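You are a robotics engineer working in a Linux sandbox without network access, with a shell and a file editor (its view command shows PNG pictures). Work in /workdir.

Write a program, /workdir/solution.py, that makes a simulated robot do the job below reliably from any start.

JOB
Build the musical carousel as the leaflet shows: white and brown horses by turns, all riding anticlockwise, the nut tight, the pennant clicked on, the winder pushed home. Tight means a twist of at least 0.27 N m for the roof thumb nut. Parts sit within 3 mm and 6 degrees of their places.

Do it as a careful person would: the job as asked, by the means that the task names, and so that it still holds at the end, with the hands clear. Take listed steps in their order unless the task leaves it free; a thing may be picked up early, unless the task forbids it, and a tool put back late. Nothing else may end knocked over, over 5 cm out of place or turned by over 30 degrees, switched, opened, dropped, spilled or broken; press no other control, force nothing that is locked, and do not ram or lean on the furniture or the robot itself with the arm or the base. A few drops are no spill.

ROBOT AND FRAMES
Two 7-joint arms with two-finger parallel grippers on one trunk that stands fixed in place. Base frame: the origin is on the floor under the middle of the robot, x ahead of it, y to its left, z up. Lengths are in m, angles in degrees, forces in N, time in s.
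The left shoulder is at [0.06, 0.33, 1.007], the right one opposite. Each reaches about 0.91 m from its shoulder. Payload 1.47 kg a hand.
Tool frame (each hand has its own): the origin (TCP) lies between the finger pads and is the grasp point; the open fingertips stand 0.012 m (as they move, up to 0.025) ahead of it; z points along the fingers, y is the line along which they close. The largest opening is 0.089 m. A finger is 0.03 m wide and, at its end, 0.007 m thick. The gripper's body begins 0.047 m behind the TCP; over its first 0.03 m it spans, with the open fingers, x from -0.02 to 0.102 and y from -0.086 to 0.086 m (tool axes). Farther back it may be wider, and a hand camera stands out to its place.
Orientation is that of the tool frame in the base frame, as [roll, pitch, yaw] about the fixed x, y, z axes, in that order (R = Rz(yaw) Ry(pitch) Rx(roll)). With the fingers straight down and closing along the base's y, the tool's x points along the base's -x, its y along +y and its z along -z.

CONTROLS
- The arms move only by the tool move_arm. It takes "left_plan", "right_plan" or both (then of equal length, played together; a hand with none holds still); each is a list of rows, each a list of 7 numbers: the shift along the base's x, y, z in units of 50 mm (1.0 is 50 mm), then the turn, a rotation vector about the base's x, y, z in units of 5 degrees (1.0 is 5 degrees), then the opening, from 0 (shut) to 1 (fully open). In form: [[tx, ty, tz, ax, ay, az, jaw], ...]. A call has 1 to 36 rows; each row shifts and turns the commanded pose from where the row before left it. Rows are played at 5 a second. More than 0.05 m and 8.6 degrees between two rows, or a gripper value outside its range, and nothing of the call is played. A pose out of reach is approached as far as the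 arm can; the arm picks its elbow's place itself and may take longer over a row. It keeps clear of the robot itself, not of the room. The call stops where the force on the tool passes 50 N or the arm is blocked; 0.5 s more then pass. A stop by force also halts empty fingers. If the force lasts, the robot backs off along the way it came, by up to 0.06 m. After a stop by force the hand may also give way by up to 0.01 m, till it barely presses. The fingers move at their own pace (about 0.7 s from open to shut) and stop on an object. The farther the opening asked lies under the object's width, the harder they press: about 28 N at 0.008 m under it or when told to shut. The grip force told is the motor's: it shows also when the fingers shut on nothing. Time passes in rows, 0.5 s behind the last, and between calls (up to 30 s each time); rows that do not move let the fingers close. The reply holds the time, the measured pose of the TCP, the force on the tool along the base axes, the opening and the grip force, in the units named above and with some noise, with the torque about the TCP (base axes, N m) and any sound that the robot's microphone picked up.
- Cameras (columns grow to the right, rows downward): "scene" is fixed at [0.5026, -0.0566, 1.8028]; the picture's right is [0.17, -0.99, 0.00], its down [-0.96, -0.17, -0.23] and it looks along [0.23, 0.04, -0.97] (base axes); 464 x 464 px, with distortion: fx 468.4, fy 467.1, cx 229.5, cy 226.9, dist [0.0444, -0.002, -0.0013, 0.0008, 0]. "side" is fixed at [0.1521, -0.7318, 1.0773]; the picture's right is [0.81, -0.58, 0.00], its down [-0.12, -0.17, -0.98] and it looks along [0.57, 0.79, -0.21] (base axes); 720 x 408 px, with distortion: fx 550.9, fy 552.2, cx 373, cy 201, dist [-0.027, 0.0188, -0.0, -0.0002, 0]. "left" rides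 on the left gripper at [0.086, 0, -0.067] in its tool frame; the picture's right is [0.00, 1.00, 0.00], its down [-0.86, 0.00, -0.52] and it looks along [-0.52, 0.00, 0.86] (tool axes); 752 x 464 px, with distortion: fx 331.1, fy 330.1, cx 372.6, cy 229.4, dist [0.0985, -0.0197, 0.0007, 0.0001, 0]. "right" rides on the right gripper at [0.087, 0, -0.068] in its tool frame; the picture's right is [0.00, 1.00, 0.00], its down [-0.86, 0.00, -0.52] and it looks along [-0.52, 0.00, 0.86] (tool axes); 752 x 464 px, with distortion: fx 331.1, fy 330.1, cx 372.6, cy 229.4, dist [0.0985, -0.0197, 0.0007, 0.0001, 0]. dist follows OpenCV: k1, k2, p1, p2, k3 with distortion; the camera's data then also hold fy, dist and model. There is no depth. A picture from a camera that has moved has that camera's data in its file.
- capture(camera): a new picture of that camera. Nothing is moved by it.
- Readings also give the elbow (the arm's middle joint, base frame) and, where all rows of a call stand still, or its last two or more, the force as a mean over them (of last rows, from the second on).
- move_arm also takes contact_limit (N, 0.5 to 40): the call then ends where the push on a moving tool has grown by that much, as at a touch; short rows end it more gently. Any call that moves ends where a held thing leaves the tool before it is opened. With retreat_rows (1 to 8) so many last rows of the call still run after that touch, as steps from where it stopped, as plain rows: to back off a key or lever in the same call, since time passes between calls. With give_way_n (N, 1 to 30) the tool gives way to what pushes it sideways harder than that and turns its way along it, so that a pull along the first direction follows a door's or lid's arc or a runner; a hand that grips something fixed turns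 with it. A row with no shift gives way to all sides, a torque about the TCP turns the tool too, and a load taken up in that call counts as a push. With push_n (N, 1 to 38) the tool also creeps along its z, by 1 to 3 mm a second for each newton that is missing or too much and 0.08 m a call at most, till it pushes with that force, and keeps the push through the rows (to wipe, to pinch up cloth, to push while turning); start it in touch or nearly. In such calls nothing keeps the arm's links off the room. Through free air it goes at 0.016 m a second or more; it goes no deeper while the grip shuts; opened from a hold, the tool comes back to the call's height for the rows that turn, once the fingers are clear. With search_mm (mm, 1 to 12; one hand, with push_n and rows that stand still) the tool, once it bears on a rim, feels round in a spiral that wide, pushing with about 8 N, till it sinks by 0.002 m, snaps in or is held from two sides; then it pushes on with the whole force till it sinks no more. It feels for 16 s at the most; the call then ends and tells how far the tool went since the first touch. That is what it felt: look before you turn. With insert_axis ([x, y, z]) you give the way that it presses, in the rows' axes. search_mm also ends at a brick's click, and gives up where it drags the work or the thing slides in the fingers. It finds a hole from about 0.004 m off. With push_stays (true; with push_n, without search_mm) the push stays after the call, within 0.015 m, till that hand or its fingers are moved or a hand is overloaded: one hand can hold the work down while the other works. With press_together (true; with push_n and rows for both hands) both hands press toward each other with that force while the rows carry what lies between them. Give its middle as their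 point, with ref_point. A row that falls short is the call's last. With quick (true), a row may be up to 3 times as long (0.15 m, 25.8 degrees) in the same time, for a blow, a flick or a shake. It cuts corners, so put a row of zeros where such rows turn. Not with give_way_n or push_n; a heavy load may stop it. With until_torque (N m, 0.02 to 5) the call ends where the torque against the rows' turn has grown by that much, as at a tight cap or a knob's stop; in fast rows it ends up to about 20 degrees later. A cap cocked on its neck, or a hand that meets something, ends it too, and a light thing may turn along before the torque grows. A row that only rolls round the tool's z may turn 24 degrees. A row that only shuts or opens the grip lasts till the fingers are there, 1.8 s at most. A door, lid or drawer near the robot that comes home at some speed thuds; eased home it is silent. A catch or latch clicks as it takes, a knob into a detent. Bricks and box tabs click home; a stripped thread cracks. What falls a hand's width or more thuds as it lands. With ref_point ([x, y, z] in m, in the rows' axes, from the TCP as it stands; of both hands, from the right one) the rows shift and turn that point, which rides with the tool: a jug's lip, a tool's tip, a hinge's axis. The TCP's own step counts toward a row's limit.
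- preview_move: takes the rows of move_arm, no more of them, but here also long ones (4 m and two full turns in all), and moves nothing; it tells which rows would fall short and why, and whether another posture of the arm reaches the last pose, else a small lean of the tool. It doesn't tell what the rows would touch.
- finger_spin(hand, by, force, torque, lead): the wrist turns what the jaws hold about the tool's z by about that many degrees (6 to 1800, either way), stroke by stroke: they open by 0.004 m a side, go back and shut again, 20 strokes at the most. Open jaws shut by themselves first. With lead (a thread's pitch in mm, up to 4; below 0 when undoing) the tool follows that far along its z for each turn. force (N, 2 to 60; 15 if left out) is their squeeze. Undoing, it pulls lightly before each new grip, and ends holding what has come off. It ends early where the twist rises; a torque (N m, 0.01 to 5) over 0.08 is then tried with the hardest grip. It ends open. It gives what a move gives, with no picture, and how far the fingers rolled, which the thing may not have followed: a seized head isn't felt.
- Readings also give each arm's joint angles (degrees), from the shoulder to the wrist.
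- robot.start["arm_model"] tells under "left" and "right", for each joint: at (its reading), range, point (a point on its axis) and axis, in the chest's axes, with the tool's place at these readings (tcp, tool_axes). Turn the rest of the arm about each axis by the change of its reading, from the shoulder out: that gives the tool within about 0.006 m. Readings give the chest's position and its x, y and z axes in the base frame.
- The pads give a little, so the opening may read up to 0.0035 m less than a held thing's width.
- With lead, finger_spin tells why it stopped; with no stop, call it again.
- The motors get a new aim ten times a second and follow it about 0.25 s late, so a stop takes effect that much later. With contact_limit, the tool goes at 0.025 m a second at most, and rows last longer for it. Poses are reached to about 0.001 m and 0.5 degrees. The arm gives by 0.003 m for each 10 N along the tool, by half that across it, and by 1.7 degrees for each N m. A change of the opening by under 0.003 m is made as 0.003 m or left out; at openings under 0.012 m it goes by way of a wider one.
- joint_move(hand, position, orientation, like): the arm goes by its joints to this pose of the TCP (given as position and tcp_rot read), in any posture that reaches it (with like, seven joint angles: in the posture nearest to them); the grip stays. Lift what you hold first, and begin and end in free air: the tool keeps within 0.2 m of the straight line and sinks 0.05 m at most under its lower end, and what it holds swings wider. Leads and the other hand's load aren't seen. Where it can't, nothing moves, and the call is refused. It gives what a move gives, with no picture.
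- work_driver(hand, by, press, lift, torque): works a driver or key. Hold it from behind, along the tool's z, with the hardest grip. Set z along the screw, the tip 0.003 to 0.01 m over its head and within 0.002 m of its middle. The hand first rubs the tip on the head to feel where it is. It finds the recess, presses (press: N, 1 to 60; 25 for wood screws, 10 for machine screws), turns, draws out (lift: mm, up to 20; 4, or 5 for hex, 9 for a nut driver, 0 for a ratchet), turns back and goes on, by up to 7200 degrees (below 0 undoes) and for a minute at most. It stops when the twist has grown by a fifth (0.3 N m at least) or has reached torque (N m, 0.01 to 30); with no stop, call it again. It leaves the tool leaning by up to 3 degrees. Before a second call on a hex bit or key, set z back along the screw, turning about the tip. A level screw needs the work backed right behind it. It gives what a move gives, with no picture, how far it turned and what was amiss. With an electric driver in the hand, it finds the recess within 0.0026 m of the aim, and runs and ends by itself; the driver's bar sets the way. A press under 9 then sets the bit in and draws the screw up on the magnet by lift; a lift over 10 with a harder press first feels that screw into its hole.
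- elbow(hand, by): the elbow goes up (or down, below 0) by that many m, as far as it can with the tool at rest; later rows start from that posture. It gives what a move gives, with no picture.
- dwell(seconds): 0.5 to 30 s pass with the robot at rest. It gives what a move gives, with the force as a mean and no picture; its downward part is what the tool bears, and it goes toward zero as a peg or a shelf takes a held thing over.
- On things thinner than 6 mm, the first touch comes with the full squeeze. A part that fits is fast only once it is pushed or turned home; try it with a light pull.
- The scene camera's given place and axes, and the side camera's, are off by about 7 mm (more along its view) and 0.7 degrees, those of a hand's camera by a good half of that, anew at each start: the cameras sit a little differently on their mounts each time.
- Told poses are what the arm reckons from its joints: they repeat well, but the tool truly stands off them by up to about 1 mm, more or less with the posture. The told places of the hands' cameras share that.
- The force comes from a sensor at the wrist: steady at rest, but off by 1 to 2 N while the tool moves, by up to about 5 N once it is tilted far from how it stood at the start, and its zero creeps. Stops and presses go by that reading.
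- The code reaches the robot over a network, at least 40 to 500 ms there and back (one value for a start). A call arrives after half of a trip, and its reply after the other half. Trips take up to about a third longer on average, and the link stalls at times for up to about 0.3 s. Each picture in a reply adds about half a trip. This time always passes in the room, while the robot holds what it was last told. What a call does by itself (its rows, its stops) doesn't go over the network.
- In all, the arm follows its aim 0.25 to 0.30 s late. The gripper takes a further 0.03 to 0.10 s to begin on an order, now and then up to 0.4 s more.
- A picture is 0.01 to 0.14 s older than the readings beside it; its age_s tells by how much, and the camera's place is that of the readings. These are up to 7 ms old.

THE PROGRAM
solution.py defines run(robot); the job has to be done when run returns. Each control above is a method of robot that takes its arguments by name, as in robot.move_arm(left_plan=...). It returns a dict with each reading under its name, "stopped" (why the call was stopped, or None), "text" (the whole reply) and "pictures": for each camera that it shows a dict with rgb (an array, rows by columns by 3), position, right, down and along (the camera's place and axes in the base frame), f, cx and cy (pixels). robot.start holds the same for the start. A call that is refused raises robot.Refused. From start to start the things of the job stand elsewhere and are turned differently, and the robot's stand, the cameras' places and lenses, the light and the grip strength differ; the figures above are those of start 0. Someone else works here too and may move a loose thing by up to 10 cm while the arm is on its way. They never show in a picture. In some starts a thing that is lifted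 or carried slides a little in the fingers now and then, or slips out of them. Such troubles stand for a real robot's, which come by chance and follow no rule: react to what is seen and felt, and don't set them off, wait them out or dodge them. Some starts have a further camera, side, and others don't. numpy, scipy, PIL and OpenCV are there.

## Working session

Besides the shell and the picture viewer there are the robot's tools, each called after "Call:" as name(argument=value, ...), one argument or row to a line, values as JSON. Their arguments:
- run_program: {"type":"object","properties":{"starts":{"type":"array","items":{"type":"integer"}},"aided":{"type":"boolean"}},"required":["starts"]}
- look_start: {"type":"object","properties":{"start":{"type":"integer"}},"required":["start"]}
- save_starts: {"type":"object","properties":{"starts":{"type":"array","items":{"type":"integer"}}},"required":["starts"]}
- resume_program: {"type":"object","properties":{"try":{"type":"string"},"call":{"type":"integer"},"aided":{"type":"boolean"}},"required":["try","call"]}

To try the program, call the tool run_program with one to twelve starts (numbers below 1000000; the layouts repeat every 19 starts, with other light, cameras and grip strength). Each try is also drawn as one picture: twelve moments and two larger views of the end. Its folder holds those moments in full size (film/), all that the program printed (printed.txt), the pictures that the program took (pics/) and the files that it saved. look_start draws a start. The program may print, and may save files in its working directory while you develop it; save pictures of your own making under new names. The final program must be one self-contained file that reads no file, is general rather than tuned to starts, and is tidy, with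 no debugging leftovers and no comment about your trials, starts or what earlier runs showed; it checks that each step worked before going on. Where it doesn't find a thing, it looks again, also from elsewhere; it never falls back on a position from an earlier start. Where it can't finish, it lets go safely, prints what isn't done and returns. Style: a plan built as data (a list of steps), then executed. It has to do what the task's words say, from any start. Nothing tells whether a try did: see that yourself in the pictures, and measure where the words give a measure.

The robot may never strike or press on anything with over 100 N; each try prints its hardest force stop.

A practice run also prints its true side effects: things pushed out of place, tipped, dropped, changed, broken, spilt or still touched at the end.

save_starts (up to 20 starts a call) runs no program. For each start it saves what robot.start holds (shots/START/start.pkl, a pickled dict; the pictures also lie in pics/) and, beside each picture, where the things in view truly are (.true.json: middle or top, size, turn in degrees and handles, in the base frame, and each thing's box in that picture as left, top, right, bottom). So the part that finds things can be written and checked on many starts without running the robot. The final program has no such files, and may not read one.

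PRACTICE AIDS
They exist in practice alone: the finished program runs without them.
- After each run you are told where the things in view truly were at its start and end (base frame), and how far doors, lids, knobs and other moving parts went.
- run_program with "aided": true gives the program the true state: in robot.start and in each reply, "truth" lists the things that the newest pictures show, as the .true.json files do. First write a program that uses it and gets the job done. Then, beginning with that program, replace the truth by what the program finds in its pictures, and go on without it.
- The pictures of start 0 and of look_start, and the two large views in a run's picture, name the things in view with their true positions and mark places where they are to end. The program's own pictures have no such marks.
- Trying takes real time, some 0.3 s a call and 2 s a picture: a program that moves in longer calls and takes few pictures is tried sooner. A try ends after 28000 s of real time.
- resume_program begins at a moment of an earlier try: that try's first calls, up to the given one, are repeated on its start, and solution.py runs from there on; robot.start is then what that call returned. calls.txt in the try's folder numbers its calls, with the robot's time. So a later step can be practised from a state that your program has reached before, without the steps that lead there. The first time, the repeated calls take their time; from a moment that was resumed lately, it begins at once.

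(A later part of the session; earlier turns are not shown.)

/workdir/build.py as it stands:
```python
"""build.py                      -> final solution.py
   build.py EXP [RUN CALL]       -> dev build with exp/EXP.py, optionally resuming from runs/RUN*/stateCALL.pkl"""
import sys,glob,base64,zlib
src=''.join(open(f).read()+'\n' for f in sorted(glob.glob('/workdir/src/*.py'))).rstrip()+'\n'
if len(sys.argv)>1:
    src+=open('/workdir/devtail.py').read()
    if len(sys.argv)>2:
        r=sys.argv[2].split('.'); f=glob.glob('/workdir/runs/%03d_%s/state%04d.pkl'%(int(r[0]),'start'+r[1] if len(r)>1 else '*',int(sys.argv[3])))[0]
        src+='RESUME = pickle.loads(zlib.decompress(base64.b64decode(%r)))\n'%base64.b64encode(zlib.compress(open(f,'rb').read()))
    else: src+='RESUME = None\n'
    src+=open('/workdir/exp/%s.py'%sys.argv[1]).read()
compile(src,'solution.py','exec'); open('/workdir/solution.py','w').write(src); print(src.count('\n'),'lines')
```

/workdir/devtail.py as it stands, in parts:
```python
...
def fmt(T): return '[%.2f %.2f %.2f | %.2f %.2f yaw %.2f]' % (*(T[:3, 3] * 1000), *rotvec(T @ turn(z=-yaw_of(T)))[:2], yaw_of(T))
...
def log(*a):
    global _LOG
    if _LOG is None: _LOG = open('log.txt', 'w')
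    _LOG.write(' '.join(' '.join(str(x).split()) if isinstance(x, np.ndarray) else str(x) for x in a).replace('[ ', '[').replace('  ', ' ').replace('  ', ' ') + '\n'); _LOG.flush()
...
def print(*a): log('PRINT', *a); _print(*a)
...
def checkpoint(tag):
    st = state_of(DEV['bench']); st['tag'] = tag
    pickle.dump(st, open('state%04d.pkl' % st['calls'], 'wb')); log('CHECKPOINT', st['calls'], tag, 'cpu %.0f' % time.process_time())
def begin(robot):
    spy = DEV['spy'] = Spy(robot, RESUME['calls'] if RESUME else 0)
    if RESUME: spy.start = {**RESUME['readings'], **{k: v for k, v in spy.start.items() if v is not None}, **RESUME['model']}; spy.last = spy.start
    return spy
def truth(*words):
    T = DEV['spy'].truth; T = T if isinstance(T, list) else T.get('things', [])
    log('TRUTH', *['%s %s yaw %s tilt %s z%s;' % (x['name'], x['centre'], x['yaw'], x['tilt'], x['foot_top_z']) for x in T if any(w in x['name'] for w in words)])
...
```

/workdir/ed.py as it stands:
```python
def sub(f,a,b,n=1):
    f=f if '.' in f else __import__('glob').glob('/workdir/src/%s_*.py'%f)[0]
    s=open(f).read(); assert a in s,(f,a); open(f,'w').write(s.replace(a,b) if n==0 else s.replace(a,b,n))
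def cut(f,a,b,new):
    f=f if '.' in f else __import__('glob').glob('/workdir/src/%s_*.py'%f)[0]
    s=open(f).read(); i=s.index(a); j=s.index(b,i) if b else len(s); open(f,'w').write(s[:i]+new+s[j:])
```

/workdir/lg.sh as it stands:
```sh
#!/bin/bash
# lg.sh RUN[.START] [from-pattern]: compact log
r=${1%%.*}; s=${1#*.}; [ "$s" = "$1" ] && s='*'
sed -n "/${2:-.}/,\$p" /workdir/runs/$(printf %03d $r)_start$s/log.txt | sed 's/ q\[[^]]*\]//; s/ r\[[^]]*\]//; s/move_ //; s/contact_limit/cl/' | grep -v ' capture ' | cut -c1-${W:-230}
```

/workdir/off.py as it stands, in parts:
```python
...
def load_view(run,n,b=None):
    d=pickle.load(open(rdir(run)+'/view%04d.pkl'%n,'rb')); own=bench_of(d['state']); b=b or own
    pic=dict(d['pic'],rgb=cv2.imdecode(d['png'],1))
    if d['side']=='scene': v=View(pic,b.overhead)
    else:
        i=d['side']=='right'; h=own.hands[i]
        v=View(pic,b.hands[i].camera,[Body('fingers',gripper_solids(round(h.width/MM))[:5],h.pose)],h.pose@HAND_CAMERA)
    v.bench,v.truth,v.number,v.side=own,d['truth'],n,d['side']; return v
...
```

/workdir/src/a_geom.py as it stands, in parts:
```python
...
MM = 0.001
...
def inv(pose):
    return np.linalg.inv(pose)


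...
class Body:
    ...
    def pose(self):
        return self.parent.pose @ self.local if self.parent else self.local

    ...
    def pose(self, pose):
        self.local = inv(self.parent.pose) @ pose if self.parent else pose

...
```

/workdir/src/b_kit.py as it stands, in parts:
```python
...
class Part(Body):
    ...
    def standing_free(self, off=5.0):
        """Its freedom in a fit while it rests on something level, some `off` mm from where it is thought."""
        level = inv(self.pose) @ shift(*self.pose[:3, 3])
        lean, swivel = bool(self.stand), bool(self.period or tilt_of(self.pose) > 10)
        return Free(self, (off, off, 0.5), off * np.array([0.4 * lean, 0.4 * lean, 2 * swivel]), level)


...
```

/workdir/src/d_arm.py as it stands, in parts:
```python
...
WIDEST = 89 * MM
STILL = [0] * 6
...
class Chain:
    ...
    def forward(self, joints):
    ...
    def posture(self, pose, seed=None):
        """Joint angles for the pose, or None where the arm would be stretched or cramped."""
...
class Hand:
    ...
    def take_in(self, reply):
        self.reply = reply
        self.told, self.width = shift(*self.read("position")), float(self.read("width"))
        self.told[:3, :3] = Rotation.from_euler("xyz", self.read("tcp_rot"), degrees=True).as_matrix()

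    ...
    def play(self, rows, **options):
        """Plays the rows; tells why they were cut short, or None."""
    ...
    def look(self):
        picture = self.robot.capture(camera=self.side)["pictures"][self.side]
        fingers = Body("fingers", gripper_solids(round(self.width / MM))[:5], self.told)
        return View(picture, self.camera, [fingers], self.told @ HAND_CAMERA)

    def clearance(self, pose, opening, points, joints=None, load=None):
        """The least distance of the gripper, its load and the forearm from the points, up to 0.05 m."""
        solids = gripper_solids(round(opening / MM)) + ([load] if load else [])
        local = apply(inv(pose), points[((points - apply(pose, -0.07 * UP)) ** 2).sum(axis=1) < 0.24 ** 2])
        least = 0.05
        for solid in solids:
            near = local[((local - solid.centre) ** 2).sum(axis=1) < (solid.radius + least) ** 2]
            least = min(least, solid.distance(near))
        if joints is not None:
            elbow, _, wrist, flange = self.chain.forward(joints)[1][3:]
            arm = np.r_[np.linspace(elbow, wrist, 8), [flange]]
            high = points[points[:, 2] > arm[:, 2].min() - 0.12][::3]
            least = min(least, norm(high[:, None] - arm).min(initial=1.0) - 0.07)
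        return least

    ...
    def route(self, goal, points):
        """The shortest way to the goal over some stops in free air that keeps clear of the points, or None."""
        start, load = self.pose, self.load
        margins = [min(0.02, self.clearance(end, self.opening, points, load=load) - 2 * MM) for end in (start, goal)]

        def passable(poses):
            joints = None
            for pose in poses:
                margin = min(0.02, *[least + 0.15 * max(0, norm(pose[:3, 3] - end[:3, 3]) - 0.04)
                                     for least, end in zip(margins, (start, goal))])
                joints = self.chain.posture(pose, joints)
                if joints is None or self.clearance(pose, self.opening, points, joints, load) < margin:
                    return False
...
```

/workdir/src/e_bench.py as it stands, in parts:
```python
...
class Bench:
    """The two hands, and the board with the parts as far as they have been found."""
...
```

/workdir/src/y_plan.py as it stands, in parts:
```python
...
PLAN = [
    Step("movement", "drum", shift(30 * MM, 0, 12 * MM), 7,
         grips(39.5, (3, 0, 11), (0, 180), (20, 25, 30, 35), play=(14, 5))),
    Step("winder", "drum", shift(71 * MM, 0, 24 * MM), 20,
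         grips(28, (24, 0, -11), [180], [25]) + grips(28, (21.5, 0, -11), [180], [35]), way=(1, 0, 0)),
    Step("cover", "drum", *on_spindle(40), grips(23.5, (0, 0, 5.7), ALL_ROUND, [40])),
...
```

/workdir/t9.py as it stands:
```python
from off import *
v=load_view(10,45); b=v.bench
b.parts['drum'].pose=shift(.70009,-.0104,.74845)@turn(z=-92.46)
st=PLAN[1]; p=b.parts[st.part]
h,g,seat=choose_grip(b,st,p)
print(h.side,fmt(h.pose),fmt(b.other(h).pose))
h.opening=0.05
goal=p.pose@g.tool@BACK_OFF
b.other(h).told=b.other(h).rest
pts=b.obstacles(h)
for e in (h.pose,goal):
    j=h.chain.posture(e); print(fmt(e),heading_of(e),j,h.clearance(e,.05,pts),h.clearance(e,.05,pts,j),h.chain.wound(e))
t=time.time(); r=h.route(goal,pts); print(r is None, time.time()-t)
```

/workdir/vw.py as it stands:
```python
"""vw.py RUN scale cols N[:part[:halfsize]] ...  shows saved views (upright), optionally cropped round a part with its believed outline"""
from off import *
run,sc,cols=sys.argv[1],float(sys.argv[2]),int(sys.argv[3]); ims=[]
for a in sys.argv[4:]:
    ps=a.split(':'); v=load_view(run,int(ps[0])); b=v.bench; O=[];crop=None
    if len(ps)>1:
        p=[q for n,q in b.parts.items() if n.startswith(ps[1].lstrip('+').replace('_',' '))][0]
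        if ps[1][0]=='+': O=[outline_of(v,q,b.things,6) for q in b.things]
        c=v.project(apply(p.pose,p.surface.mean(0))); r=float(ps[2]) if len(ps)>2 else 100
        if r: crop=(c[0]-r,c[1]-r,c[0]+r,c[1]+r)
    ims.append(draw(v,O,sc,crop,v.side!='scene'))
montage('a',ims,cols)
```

View /workdir/start0/pics/000_side.png

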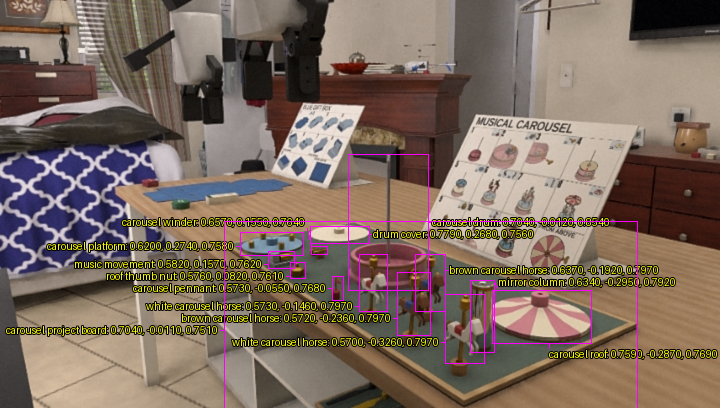

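```bash
cd /workdir && python - <<'E'
from ed import *
sub('d','''            elbow, _, wrist, flange = self.chain.forward(joints)[1][3:]
            arm = np.r_[np.linspace(elbow, wrist, 8), [flange]]
''','''            elbow, _, wrist = self.chain.forward(joints)[1][3:6]
            arm = np.linspace(elbow, wrist, 8)
''')
sub('d','''        margins = [min(0.02, self.clearance(end, self.opening, points, load=load) - 2 * MM) for end in (start, goal)]
''','''        margins = [self.clearance(end, self.opening, points, self.chain.posture(end), load) - 2 * MM
                   for end in (start, goal)]
''')
E
python t9.py && python build.py m1 8 44
```

```text
right [693.90 -57.77 848.35 | -155.10 4.32 yaw 88.18] [654.44 47.51 873.75 | 131.41 72.92 yaw -61.61]
[693.90 -57.77 848.35 | -155.10 4.32 yaw 88.18] 88.62772435333238 [16.83 45.16  0.   75.07 29.06 55.13 92.31] 0.017937348028612 0.017937348028612 -91.37227564666762
[657.11 108.80 835.96 | -155.75 -1.20 yaw 92.73] 88.15050611486947 [ 31.07  55.38   0.    60.3   25.8   54.28 109.53] 0.014493985123299725 0.014493985123299725 -91.84949388513053
False 0.8677783012390137
1374 lines
```

Call:
resume_program(
  try="008_start0",
  call=44,
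  aided=true,
)

```text
start 0: the program ran to its end; ended at 206 s after 33 calls; force stops 0; side effects: mc drum is still touched; mc winder is still touched; picture: runs/011_start0/film.png
truly, at the start (base frame, m): carousel drum middle [0.704, -0.012, 0.854], turned -91.0 degrees; music movement middle [0.582, 0.157, 0.762], turned -91.0 degrees; drum cover middle [0.779, 0.268, 0.756], turned -91.0 degrees; carousel platform middle [0.62, 0.274, 0.758], turned -91.0 degrees; white carousel horse middle [0.573, -0.146, 0.797], turned -91.0 degrees; brown carousel horse middle [0.572, -0.236, 0.797], turned -91.0 degrees; white carousel horse middle [0.57, -0.326, 0.797], turned -91.0 degrees; brown carousel horse middle [0.637, -0.192, 0.797], turned -91.0 degrees; mirror column middle [0.634, -0.295, 0.792], turned -91.0 degrees; carousel roof middle [0.759, -0.287, 0.769], turned -91.0 degrees; carousel winder middle [0.657, 0.155, 0.764], turned -91.0 degrees; roof thumb nut middle [0.576, 0.082, 0.761], turned -91.0 degrees; carousel pennant middle [0.573, -0.055, 0.768], turned -91.0 degrees; carousel project board middle [0.704, -0.011, 0.751], turned -91.0 degrees
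truly, at the end (base frame, m): carousel drum middle [0.701, -0.009, 0.854], turned -92.0 degrees; music movement middle [0.7, -0.038, 0.774], turned -93.0 degrees; drum cover middle [0.78, 0.268, 0.756], turned -91.0 degrees; carousel platform middle [0.62, 0.274, 0.758], turned -91.0 degrees; white carousel horse middle [0.574, -0.146, 0.797], turned -91.0 degrees; brown carousel horse middle [0.572, -0.236, 0.797], turned -91.0 degrees; white carousel horse middle [0.57, -0.326, 0.797], turned -91.0 degrees; brown carousel horse middle [0.638, -0.192, 0.797], turned -91.0 degrees; mirror column middle [0.634, -0.294, 0.792], turned -91.0 degrees; carousel roof middle [0.759, -0.287, 0.769], turned -91.0 degrees; carousel winder middle [0.698, -0.081, 0.773], turned -93.0 degrees; roof thumb nut middle [0.576, 0.082, 0.761], turned -91.0 degrees; carousel pennant middle [0.573, -0.055, 0.768], turned -91.0 degrees; carousel project board middle [0.704, -0.011, 0.751], turned -91.0 degrees; carousel leaflet middle [1.025, -0.029, 0.873], turned -96.0 degrees
```

```bash
cd /workdir && ./lg.sh 11
```

```text
[700.11 -10.38 748.44 | 0.00 0.00 yaw -92.48]
 #46 l n19 t144 p[499.8 478.9 1030.3] F[0.2 -0.3 -0.1] M[0.06 0.06 0.15] T[0.04 0.02 0. ] w88.9 g0
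 #47 r n22 t150 p[657. 108.4 836.3] F[0.2 0. -0.1] M[0.45 0.18 -0.29] T[0.01 0.04 0.02] w49.9 g0
TAKE winder [-0.06 -0.05 0.13 | 0.01 0.00 yaw 0.37] err [-0.10 0.33 0.43 | -0.03 0.01 yaw -0.07] 0.8
 #49 r n3 t151 p[658.6 118.8 814.7] F[0. 0.3 0.3] T[-0.04 0. -0.01] w44.1 g0
 #50 r n8 {'cl': 5} t154 p[656.5 133.8 780.4] F[0.2 0. -0.2] T[0.02 0.04 0. ] w44.1 g0
 #51 r n2 t155 p[657.7 133. 782. ] F[0.4 0.2 0. ] T[-0.01 0.05 0.02] w44.1 g0
 #52 r n2 t156 p[657.2 133.2 782. ] F[0.1 0. -0.1] T[0. 0.02 0. ] w44.1 g0
 #53 r n2 t157 p[657.2 133.3 782.1] F[0. 0.2 0. ] M[0.12 0.07 -0.07] T[-0.01 0.02 -0.01] w28.1 g23
 #54 r n4 t158 p[657.3 133. 806.8] F[0.3 0. -0.5] T[0.02 0.05 0.02] w28.1 g22
CHECKPOINT 54 taken cpu 2
 #55 r n24 t165 p[694.4 -127.8 791.5] F[0.1 0.3 -0.2] M[0.36 0.12 -0.32] T[-0.04 0.01 0.01] w28.1 g23
err [0.07 0.16 0.56 | -0.02 0.01 yaw 0.01] base [0.13 -0.05 0.05 | 0.00 0.00 yaw -0.60]
 #57 l n36 t174 p[559.5 -105.3 890.5] F[0.1 -0.3 0.2] T[0.06 0.03 0.05] w88.9 g0
 #58 l n1 t174 p[559.4 -105.2 890.5] F[0.1 -0.5 0.1] M[0.11 -0.37 0.14] T[0.07 0.01 0.06] w88.9 g0
err [0.04 -0.10 0.17 | 0.08 -0.07 yaw 0.08] base [0.29 0.03 -0.05 | 0.00 0.00 yaw -0.35]
LINE 1 8 [-0.69 0.05 0.04 | 0.02 -0.38 yaw -0.04] [0.6, 0.53]
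LINE 2 8 [-0.17 0.02 -0.44 | 0.01 -3.17 yaw -0.03] [0.61, 0.81]
LINE 1 1 [-0.11 0.04 0.25 | 0.02 0.02 yaw -0.03] [0.59, 0.44]
LINE 2 1 [-0.34 -0.15 -0.48 | -0.01 -0.55 yaw 0.14] [0.31, 0.77]
 #60 r n2 t176 p[695.4 -126.4 791.3] F[0.1 0.2 -0.2] T[-0.01 0.01 0.01] w28.1 g23
 #61 r n2 t177 p[694.2 -126.3 791.1] F[0.2 0.2 -0.2] T[-0.01 0.02 0.01] w28.1 g22
CHECKPOINT 61 lined cpu 5
TRUTH carousel drum [0.7, -0.012, 0.854] yaw -92.0 tilt 0 z[0.749, 0.96]; carousel winder [0.696, -0.106, 0.773] yaw -93.0 tilt 2 z[0.769, 0.777];
 #62 l n36 t187 p[541. 200.9 900.9] F[0.1 -0.3 0.1] T[0.06 0.01 -0.01] w40.2 g0
 #63 l n11 t189 p[706.4 94.7 800.8] F[0.1 -0.3 0.1] M[0.66 -0.55 -0.05] T[0.05 -0.01 -0.01] w40.2 g0
 #65 l n6 {'cl': 3} t192 p[704.6 75.3 790.1] F[0.1 -0.2 0.1] T[0.03 0.01 -0.01] w40.2 g0
 #66 r n12 {'cl': 6} t194 p[696.2 -105.1 791.4] F[-0.8 -2.9 0.3] T[0.01 0.05 0.06] w28.1 g23
at [2.04 0.42 -0.01 | -0.03 -0.11 yaw 0.17]
 #67 dwell l n0 {'seconds': 0.5} t196 p[704.6 75.3 790.1] F[0.2 -0.3 0.1] M[0.19 -0.23 0.08] T[0.04 0.03 -0.01] w40.2 g0
 #67 dwell r n0 {'seconds': 0.5} t196 p[696.2 -105. 791.4] F[-0.1 -3. 0. ] M[-0.39 -2.94 0.17] T[-0.01 0.04 0.04] w28.1 g23
TRUTH carousel drum [0.7, -0.011, 0.854] yaw -93.0 tilt 0 z[0.749, 0.96]; music movement [0.699, -0.04, 0.774] yaw -93.0 tilt 0 z[0.761, 0.787]; carousel winder [0.697, -0.083, 0.773] yaw -93.0 tilt 1 z[0.77, 0.777];
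CHECKPOINT 68 in cpu 7
rel [73.62 1.07 23.97 | -0.00 -0.10 yaw 0.62]
 #69 l n3 t197 p[704.7 74.4 790.4] F[0. 0. 0.2] M[0.05 -0.05 0.13] T[0.05 0. -0.01] w40.2 g0
 #69 r n3 t197 p[696. -103.6 791.5] F[0.2 -3. 0. ] M[0.21 -3.07 -0.01] T[-0.04 0.01 0.01] w28.1 g23
 #70 l n3 t198 p[704.3 74.3 790.4] F[1.2 2.1 -0.2] M[0.65 1.67 0.03] T[0.07 0. 0.02] w40.2 g1
 #70 r n3 t198 p[696.1 -103.5 791.5] F[-0.2 -3.5 0.2] M[-0.12 -3.52 0.12] T[-0.02 0.03 0.03] w28.1 g23
 #71 l n3 t200 p[704.2 74.4 790.4] F[0.6 3.4 0.2] M[0.87 3.24 0.07] T[0.08 0. 0.04] w40.2 g1
 #71 r n3 t200 p[696.5 -103.3 791.2] F[-1.9 -5.8 0.6] M[-1.18 -5.13 0.5 ] T[-0.06 0.06 0.1 ] w28.1 g22
 #72 l n3 t201 p[704.2 74.3 790.4] F[-0.4 4.6 0.5] M[-0.28 4.54 0.52] T[0.09 -0.02 0.02] w40.2 g1
 #72 r n3 t201 p[696.4 -103.3 791.2] F[-0.8 -5.4 0.3] M[-0.8 -5.45 0.5 ] T[-0.05 0.02 0.04] w28.1 g22
 #73 l n3 t202 p[704.4 74.3 790.4] F[-0.7 5.7 0.6] M[-0.75 5.73 0.64] T[0.1 0.02 -0.01] w40.2 g0
 #73 r n3 t202 p[696.7 -103.2 790.8] F[-2.5 -6.9 0.7] M[-2.33 -6.84 0.61] T[-0.08 0.04 0.11] w28.1 g22
 #74 l n3 t203 p[704.9 74.4 790.4] F[0.5 6.6 0.3] M[-0.23 6.75 0.51] T[0.13 0.04 -0.02] w40.2 g1
 #74 r n3 t203 p[697.2 -102.9 790.6] F[-2.4 -7.8 1.2] M[-2.42 -7.73 1.13] T[-0.09 0.06 0.11] w28.1 g23
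 #75 l n3 t204 p[704.9 74.4 790.4] F[-0.1 7.8 0.2] M[-0.92 7.89 0.85] T[0.17 0.03 0.01] w40.2 g1
 #75 r n3 t204 p[697.1 -102.9 790.7] F[-2.6 -8.4 0.1] M[-1.01 -8.16 -0.16] T[-0.16 0.04 0.1 ] w28.1 g23
 #76 l n3 t206 p[705. 74.5 790.5] F[0.7 8.8 0.6] M[0.59 8.65 0.5 ] T[0.15 0.07 -0.03] w40.2 g1
 #76 r n3 t206 p[697.7 -102.7 790.7] F[-2.8 -9.6 0.6] M[-2.78 -9.52 0.64] T[-0.14 0.06 0.11] w28.1 g23
TRUTH carousel drum [0.701, -0.009, 0.854] yaw -92.0 tilt 0 z[0.749, 0.96]; music movement [0.7, -0.038, 0.774] yaw -93.0 tilt 0 z[0.761, 0.787]; carousel winder [0.698, -0.081, 0.773] yaw -93.0 tilt 1 z[0.769, 0.776];
rel [73.14 3.35 22.86 | -0.19 -0.82 yaw 1.63]
CHECKPOINT 77 pressed cpu 7
```

```bash
cd /workdir && python vw.py 11 2.5 2 56:+winder:100 59:+winder:100 68:winder:100 77:winder:100; cat runs/011_start0/calls.txt | tail -8 | cut -c1-300
```

```text
70 198.3 s move_arm
71 199.5 s move_arm
72 200.7 s move_arm
73 201.9 s move_arm
74 203.1 s move_arm
75 204.4 s move_arm
76 205.6 s move_arm
77 205.8 s capture
```

View /workdir/v/a.png

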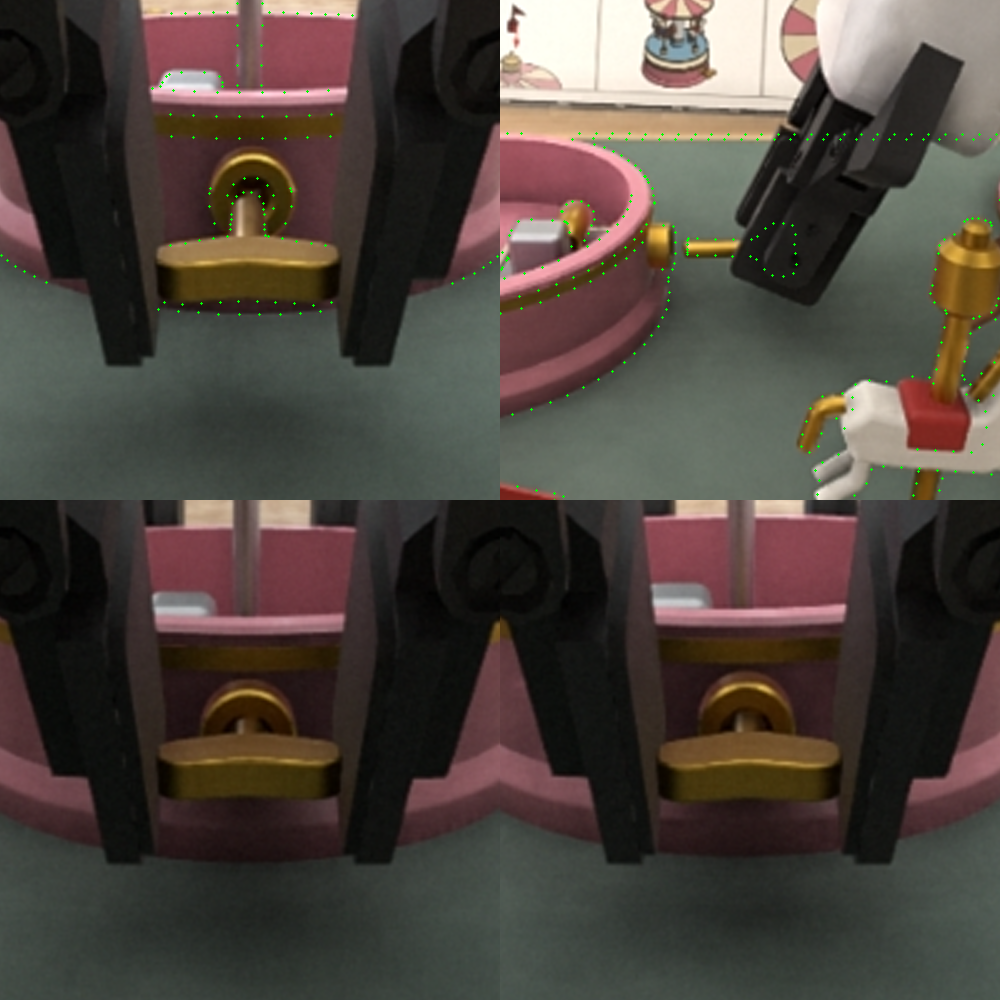

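```bash
cd /workdir && cat > exp/m2.py <<'E'
@guarded
def run(robot):
    b = Bench(begin(robot))
    st = PLAN[1]; p = b.parts[st.part]; base = b.parts[st.base]; o, h = b.hands
    def both(**k):
        r = b.robot.move_arm(right_plan=[[0] * 6 + [h.opening / WIDEST]] * 5, left_plan=[[0] * 6 + [o.opening / WIDEST]] * 5, **k)
        h.take_in(r); o.take_in(r)
    for n in (10, 20, 30, 38):
        both(push_n=n, press_together=True)
        b.look(h, [base.standing_free(2)]); truth('winder', 'l drum'); log('rel', fmt(inv(base.pose) @ p.pose))
    log(h.reply['text'][:1500])
    checkpoint('pressed')
E
python build.py m2 11 68
```

```text
1363 lines
```

Call:
resume_program(
  try="011_start0",
  call=68,
  aided=true,
)

```text
start 0: the program ran to its end; ended at 204 s after 8 calls; force stops 0; side effects: mc drum is still touched; mc winder is still touched; picture: runs/012_start0/film.png
truly, at the start (base frame, m): carousel drum middle [0.704, -0.012, 0.854], turned -91.0 degrees; music movement middle [0.582, 0.157, 0.762], turned -91.0 degrees; drum cover middle [0.779, 0.268, 0.756], turned -91.0 degrees; carousel platform middle [0.62, 0.274, 0.758], turned -91.0 degrees; white carousel horse middle [0.573, -0.146, 0.797], turned -91.0 degrees; brown carousel horse middle [0.572, -0.236, 0.797], turned -91.0 degrees; white carousel horse middle [0.57, -0.326, 0.797], turned -91.0 degrees; brown carousel horse middle [0.637, -0.192, 0.797], turned -91.0 degrees; mirror column middle [0.634, -0.295, 0.792], turned -91.0 degrees; carousel roof middle [0.759, -0.287, 0.769], turned -91.0 degrees; carousel winder middle [0.657, 0.155, 0.764], turned -91.0 degrees; roof thumb nut middle [0.576, 0.082, 0.761], turned -91.0 degrees; carousel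 pennant middle [0.573, -0.055, 0.768], turned -91.0 degrees; carousel project board middle [0.704, -0.011, 0.751], turned -91.0 degrees
truly, at the end (base frame, m): carousel drum middle [0.707, -0.012, 0.854], turned -91.0 degrees; music movement middle [0.706, -0.041, 0.774], turned -92.0 degrees; drum cover middle [0.78, 0.268, 0.756], turned -91.0 degrees; carousel platform middle [0.62, 0.274, 0.758], turned -91.0 degrees; white carousel horse middle [0.574, -0.146, 0.797], turned -91.0 degrees; brown carousel horse middle [0.572, -0.236, 0.797], turned -91.0 degrees; white carousel horse middle [0.57, -0.326, 0.797], turned -91.0 degrees; brown carousel horse middle [0.638, -0.192, 0.797], turned -91.0 degrees; mirror column middle [0.634, -0.294, 0.792], turned -91.0 degrees; carousel roof middle [0.759, -0.287, 0.769], turned -91.0 degrees; carousel winder middle [0.705, -0.084, 0.773], turned -93.0 degrees; roof thumb nut middle [0.576, 0.082, 0.761], turned -91.0 degrees; carousel pennant middle [0.573, -0.055, 0.768], turned -91.0 degrees; carousel project board middle [0.704, -0.011, 0.751], turned -91.0 degrees; carousel leaflet middle [1.025, -0.029, 0.873], turned -96.0 degrees
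```

```bash
cd /workdir && W=330 ./lg.sh 12
```

```text
 #69 l n5 {'push_n': 10, 'press_together': True} t197 p[705.2 74.4 790. ] F[-0.8 8.7 1.2] M[-0.83 6.14 1.13] T[0.18 0.07 -0.04] w40.6 g1
 #69 r n5 {'push_n': 10, 'press_together': True} t197 p[697.4 -103. 790.4] F[-0.9 -9.7 -0.1] M[-0.84 -7.89 0.15] T[-0.23 0.05 0.05] w28.1 g23
TRUTH carousel drum [0.701, -0.009, 0.854] yaw -92.0 tilt 0 z[0.749, 0.96]; carousel winder [0.698, -0.081, 0.773] yaw -93.0 tilt 1 z[0.769, 0.776];
rel [73.33 3.75 22.71 | 0.01 -0.71 yaw 1.56]
 #71 l n5 {'push_n': 20, 'press_together': True} t200 p[706.8 73.8 790.4] F[-2.4 19.4 3.6] M[-2.3 17.18 3.11] T[0.29 0.13 -0.28] w41.0 g2
 #71 r n5 {'push_n': 20, 'press_together': True} t200 p[699.8 -98. 790. ] F[ 0.3 -15.7 0.6] M[-0.45 -14.82 0.32] T[-0.25 0.03 0. ] w28.1 g28
TRUTH carousel drum [0.703, -0.01, 0.854] yaw -92.0 tilt 0 z[0.749, 0.96]; carousel winder [0.7, -0.082, 0.773] yaw -92.0 tilt 1 z[0.769, 0.776];
rel [68.59 2.31 22.20 | 0.07 -1.30 yaw -0.27]
 #73 l n5 {'push_n': 30, 'press_together': True} t202 p[709.6 71.4 790.2] F[-1.6 30. 4.3] M[-2.04 27.66 3.82] T[0.46 0.15 -0.54] w40.2 g8
 #73 r n5 {'push_n': 30, 'press_together': True} t202 p[703.2 -97.4 790.1] F[-1.2 -27.5 1.3] M[-1.4 -24.99 1.29] T[-0.42 0.03 0.21] w28.1 g27
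TRUTH carousel drum [0.706, -0.012, 0.854] yaw -92.0 tilt 0 z[0.749, 0.96]; carousel winder [0.704, -0.084, 0.773] yaw -93.0 tilt 1 z[0.769, 0.776];
rel [67.20 4.10 22.23 | 0.16 -2.05 yaw 0.39]
 #75 l n5 {'push_n': 38, 'press_together': True} t204 p[710.5 70.9 790.3] F[-4.4 38.8 5.8] M[-3.16 36.03 4.98] T[0.59 0.08 -0.54] w40.2 g7
 #75 r n5 {'push_n': 38, 'press_together': True} t204 p[705. -97.7 790.2] F[-4.1 -36.5 3.5] M[-4.17 -34.51 3.22] T[-0.55 0.13 0.38] w28.1 g28
TRUTH carousel drum [0.707, -0.012, 0.854] yaw -91.0 tilt 0 z[0.749, 0.96]; carousel winder [0.705, -0.084, 0.773] yaw -93.0 tilt 1 z[0.77, 0.776];
rel [66.22 3.91 22.09 | 0.01 -2.61 yaw 0.35]
time: 203.9
left_position: [0.7105, 0.0709, 0.7903]
left_tcp_rot: [-179.7, 17.4, 87.9]
left_force: [-4.4, 38.8, 5.8]
left_mean force: [-3.16, 36.03, 4.98]
left_ft_torque: [0.59, 0.08, -0.54]
left_width: 0.0402
left_grip_force: 7.2
left_joint angles: [27.5, 57.1, -18.4, 63.7, 37.3, 61.4, 87.2]
left_elbow: [0.31, 0.218, 1.124]
right_position: [0.705, -0.0977, 0.7902]
right_tcp_rot: [-180.0, 22.8, -94.1]
right_force: [-4.1, -36.5, 3.5]
right_mean force: [-4.17, -34.51, 3.22]
right_ft_torque: [-0.55, 0.13, 0.38]
right_width: 0.0281
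right_grip_force: 27.6
right_joint angles: [14.8, 49.8, -0.9, 76.2, 29.5, 50.4, 90.0]
right_elbow: [0.309, -0.265, 1.1562]
left joints allow a turn about the tool's z of: [290.0, -90.0]
right joints allow a turn about the tool's z of: [90.0, -300.0]
chest position: [-0.0003, 0.0, 1.007]
chest axes: [[1.0, 0.0, 0.0004], [0.0, 1.0, -0.0001], [-0.0004, 0.0001, 1.0]]
CHECKPOINT 76 pressed cpu 1
```

View /workdir/runs/012_start0/film.png

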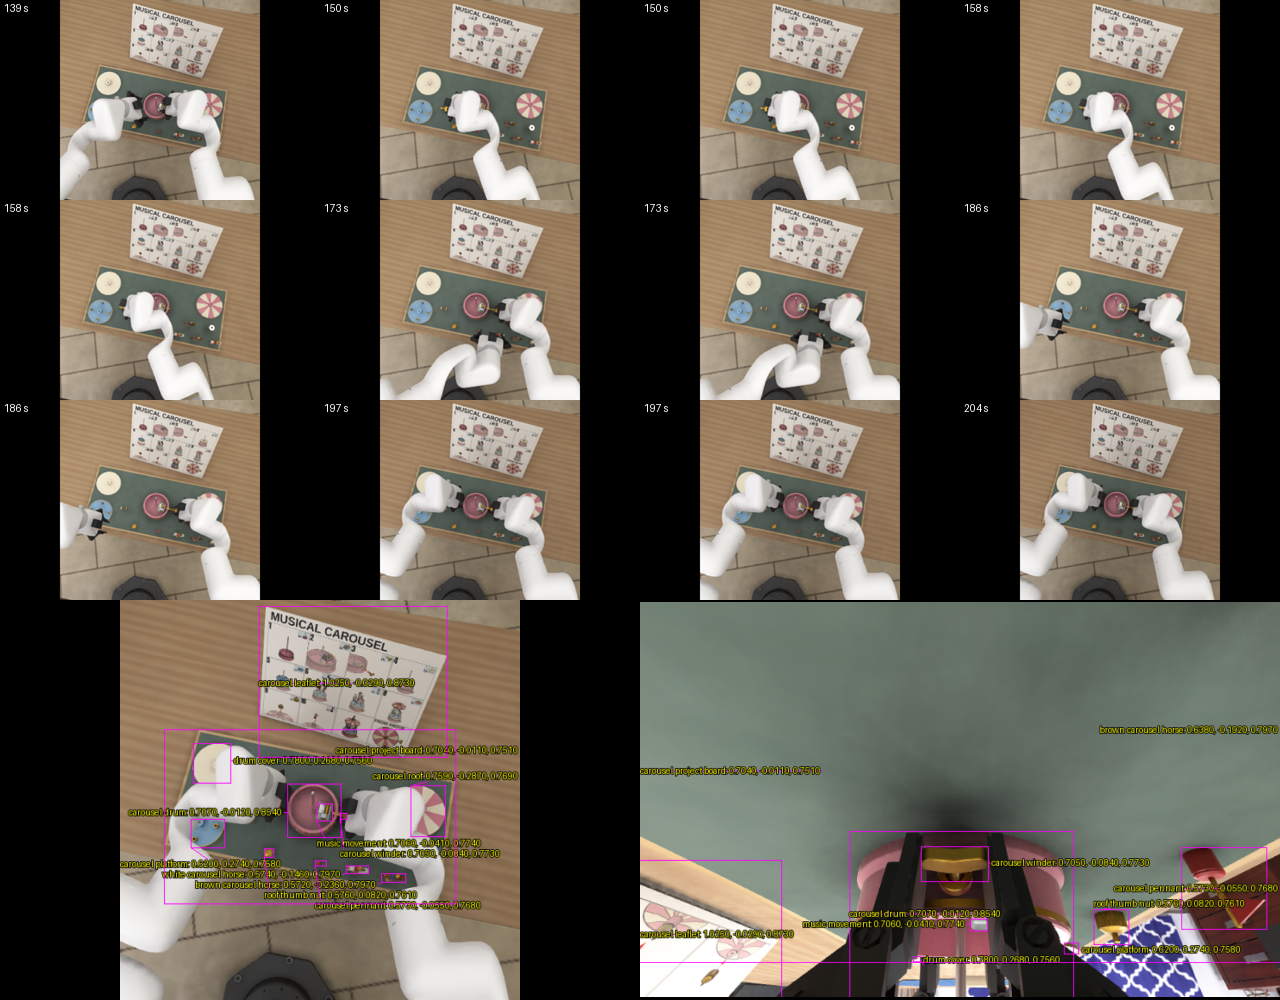

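```bash
cd /workdir && python - <<'E'
from off import *
v=load_view(12,76)
T=v.truth
print(type(T), list(T) if isinstance(T,dict) else '')
for x in (T if isinstance(T,list) else T['things']):
    if 'winder' in x['name'] or 'l drum' in x['name']: print(x)
E
ls runs/012_start0 runs/012_start0/film; ls runs/004_start0 | head -80 | tr '\n' ' '; ls v
```

```text
<class 'list'> 
{'name': 'carousel drum', 'centre': [0.707, -0.012, 0.854], 'size': [0.141, 0.138, 0.211], 'yaw': -91.0, 'tilt': 0, 'foot_top_z': [0.749, 0.96]}
{'name': 'carousel winder', 'centre': [0.705, -0.084, 0.773], 'size': [0.039, 0.028, 0.006], 'yaw': -93.0, 'tilt': 1, 'foot_top_z': [0.77, 0.776]}
runs/012_start0:
calls.txt
film
film.png
log.txt
pics
printed.txt
solution.py
state0076.pkl
view0070.pkl
view0072.pkl
view0074.pkl
view0076.pkl

runs/012_start0/film:
00_139s.png
01_150s.png
02_150s.png
03_158s.png
04_158s.png
05_173s.png
06_173s.png
07_186s.png
08_186s.png
09_197s.png
10_197s.png
11_204s.png
calls.txt film film.png ld0.pkl ld1.pkl ld10.pkl ld11.pkl ld12.pkl ld13.pkl ld14.pkl ld15.pkl ld16.pkl ld17.pkl ld2.pkl ld3.pkl ld4.pkl ld5.pkl ld6.pkl ld7.pkl ld8.pkl ld9.pkl pics printed.txt rc0.pkl rd0.pkl rd1.pkl rd10.pkl rd11.pkl rd2.pkl rd3.pkl rd4.pkl rd5.pkl rd6.pkl rd7.pkl rd8.pkl rd9.pkl rh0.pkl rh1.pkl rh2.pkl rh3.pkl rh4.pkl rp0.pkl rr0.pkl rr1.pkl rr2.pkl solution.py a.png
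all.png
b.png
g.png
o1.txt
sv6.0.pkl
sv6.11.pkl
sv6.15.pkl
sv6.18.pkl
sv6.3.pkl
sv6.8.pkl
```

```bash
cd /workdir
ls runs/002* runs/003* | head -70 | tr '\n' ' '; cat sh.py; ls runs/003*/pics | tr '\n' ' '; ls runs/002*/pics | tr '\n' ' '
```

```text
runs/002_start0: calls.txt film film.png l0.pkl l1.pkl l2.pkl l3.pkl l4.pkl l5.pkl leaf0.pkl leaf1.pkl leaf2.pkl leaf3.pkl leaf4.pkl leaf5.pkl pics printed.txt r0.pkl r1.pkl r2.pkl r3.pkl solution.py  runs/003_start0: calls.txt d0.pkl d1.pkl f25.pkl film film.png leaf0.pkl leaf1.pkl leaf2.pkl leaf3.pkl leaf4.pkl leaf5.pkl pics printed.txt side0.pkl side1.pkl solution.py import sys,pickle,cv2,numpy as np
# usage: sh.py out scale cols file[:x0,y0,x1,y1][:r] ...
out=sys.argv[1];sc=float(sys.argv[2]);cols=int(sys.argv[3]);ims=[]
for a in sys.argv[4:]:
    ps=a.split(':');f=ps[0]
    if f.endswith('.pkl'):
        d=pickle.load(open(f,'rb')); 
        im=(list(d['pictures'].values())[0] if 'pictures' in d else d)['rgb'][:,:,::-1]
    else: im=cv2.imread(f)
    for p in ps[1:]:
        if p=='r': im=im[::-1,::-1]
        else:
            x0,y0,x1,y1=map(int,p.split(',')); im=im[y0:y1,x0:x1]
    ims.append(cv2.resize(np.ascontiguousarray(im),None,fx=sc,fy=sc,interpolation=cv2.INTER_CUBIC if sc>=1 else cv2.INTER_AREA))
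H=max(i.shape[0] for i in ims);W=max(i.shape[1] for i in ims)
ims=[cv2.copyMakeBorder(i,0,H-i.shape[0],0,W-i.shape[1],0) for i in ims]
while len(ims)%cols: ims.append(ims[0]*0)
cv2.imwrite('/workdir/v/'+out+'.png',np.vstack([np.hstack(ims[i:i+cols]) for i in range(0,len(ims),cols)]))
000_left.json 000_left.png 000_right.json 000_right.png 000_scene.json 000_scene.png 000_side.json 000_side.png 005_right.json 005_right.png 007_right.json 007_right.png 010_right.json 010_right.png 015_side.json 015_side.png 016_right.json 016_right.png 019_side.json 019_side.png 021_right.json 021_right.png 023_right.json 023_right.png 032_left.json 032_left.png 034_left.json 034_left.png 036_left.json 036_left.png 000_left.json 000_left.png 000_right.json 000_right.png 000_scene.json 000_scene.png 000_side.json 000_side.png 003_right.json 003_right.png 005_right.json 005_right.png 008_right.json 008_right.png 010_right.json 010_right.png 012_right.json 012_right.png 015_right.json 015_right.png 019_right.json 019_right.png 021_right.json 021_right.png 023_right.json 023_right.png 026_right.json 026_right.png 029_left.json 029_left.png 032_left.json 032_left.png 034_left.json 034_left.png 036_left.json 036_left.png 039_left.json 039_left.png 042_left.json 042_left.png 
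```

```bash
cd /workdir && python sh.py a 0.8 2 $(for i in 0 1 2 3 4 5; do echo runs/003_start0/leaf$i.pkl:r; done)
```

```text
(no output)
```

View /workdir/v/a.png

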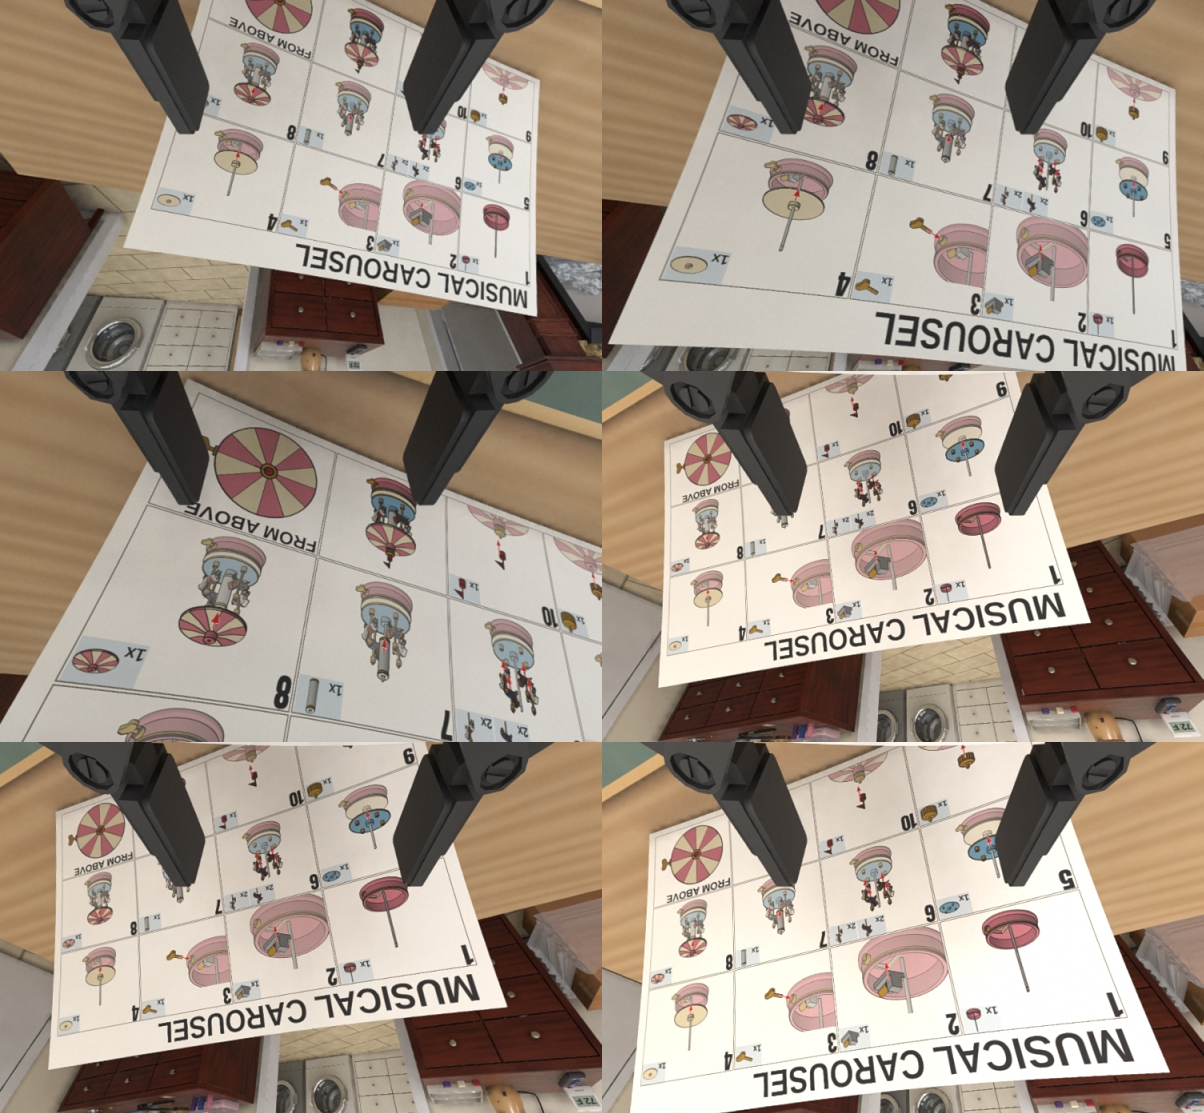

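```bash
cd /workdir && python sh.py a 6 2 runs/003_start0/leaf5.pkl:575,275,695,375 runs/003_start0/leaf4.pkl:570,305,690,405 runs/003_start0/leaf1.pkl:455,205,575,315 runs/003_start0/leaf1.pkl:255,100,385,210
```

```text
(no output)
```

View /workdir/v/a.png

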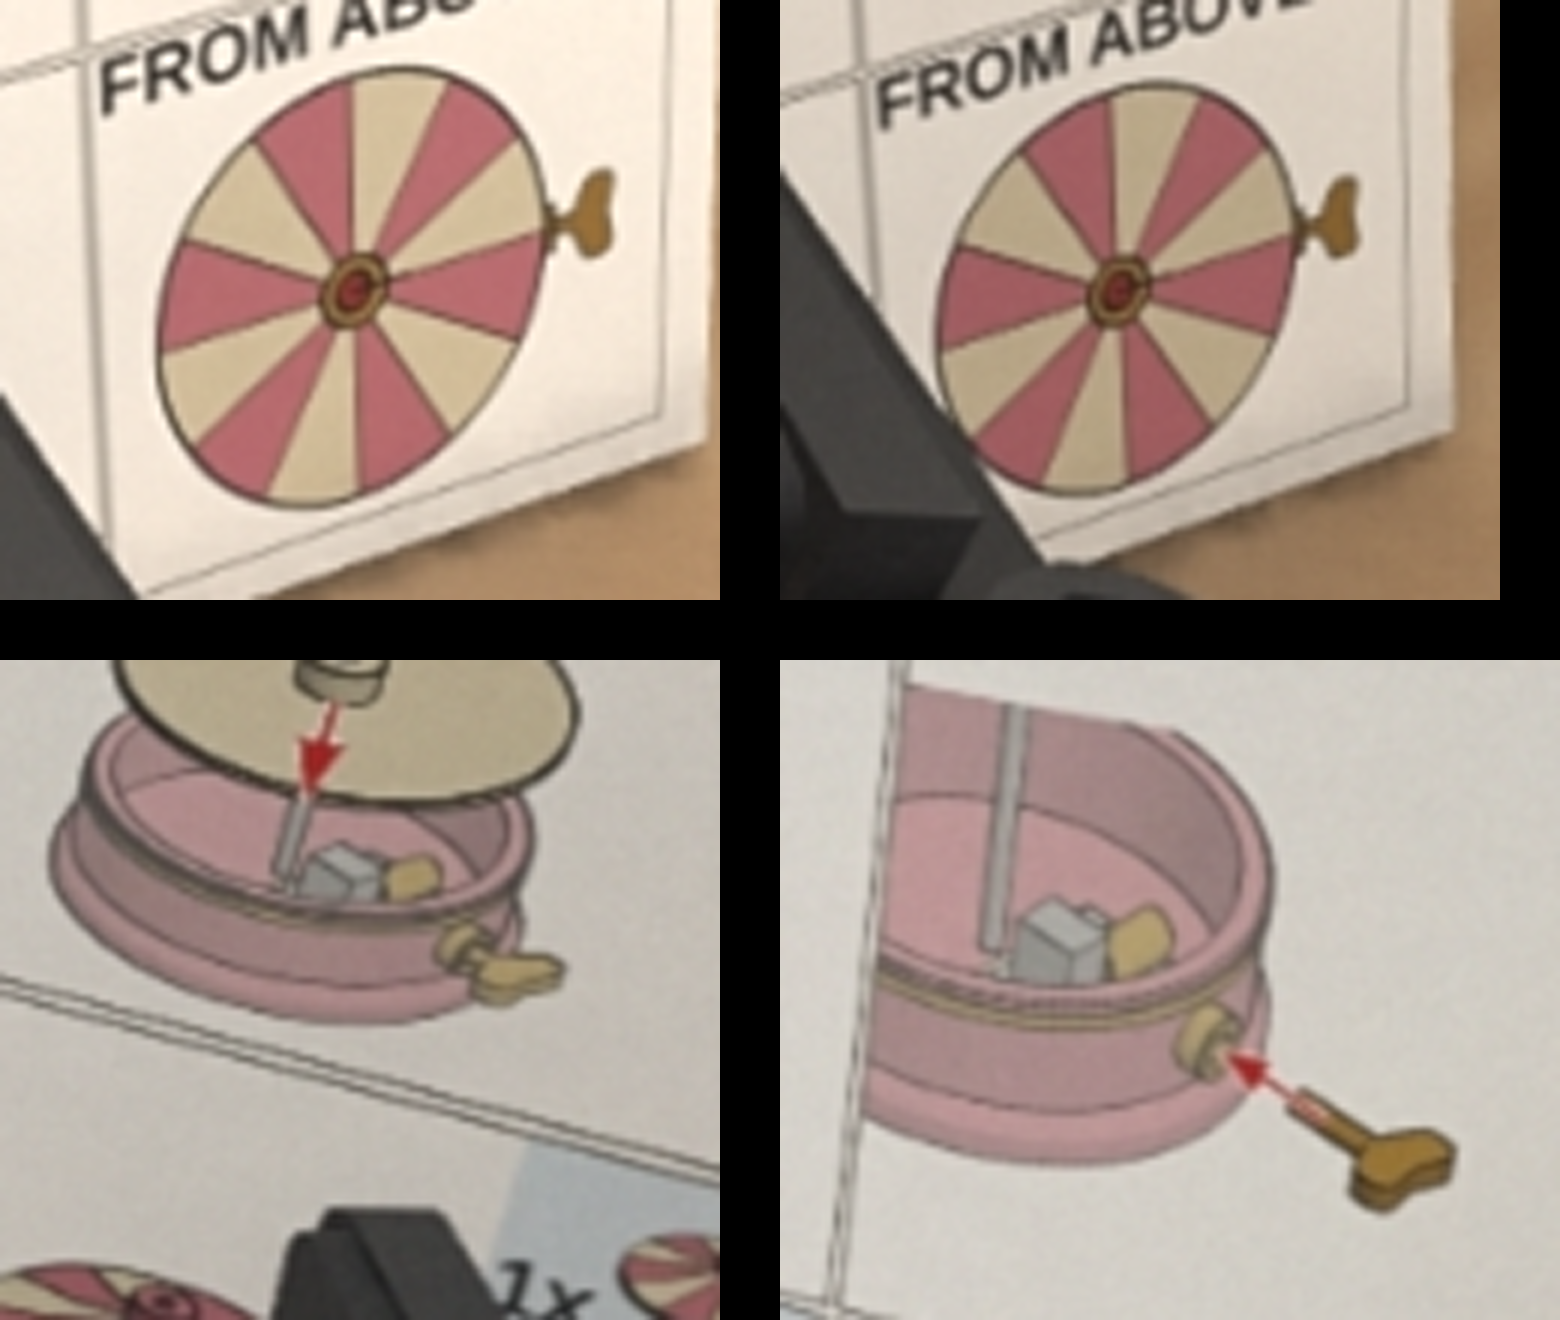

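```bash
cd /workdir && cat > exp/m2.py <<'E'
@guarded
def run(robot):
    b = Bench(begin(robot))
    st = PLAN[1]; p = b.parts[st.part]; base = b.parts[st.base]; o, h = b.hands
    def both(**k):
        r = b.robot.move_arm(right_plan=[[0] * 6 + [h.opening / WIDEST]] * 5, left_plan=[[0] * 6 + [o.opening / WIDEST]] * 5, **k)
        h.take_in(r); o.take_in(r)
    def step(mm):
        d = base.pose[:3, 0] * mm / 50
        h.play([[*d, 0, 0, 0], STILL, STILL])
    for i in range(5): step(2)
    b.look(h, [base.standing_free(2)]); truth('winder', 'l drum')
    for i in range(5): step(-2)
    both(push_n=12, press_together=True)
    b.look(h, [base.standing_free(2)]); truth('winder', 'l drum')
    o.play([[*(-base.pose[:3, 0] * 0.1), 0, 0, 0]] * 3)
    for i in range(8): step(2)
    b.look(h, [base.standing_free(2)]); truth('winder', 'l drum')
E
python build.py m2 11 68
```

```text
1369 lines
```

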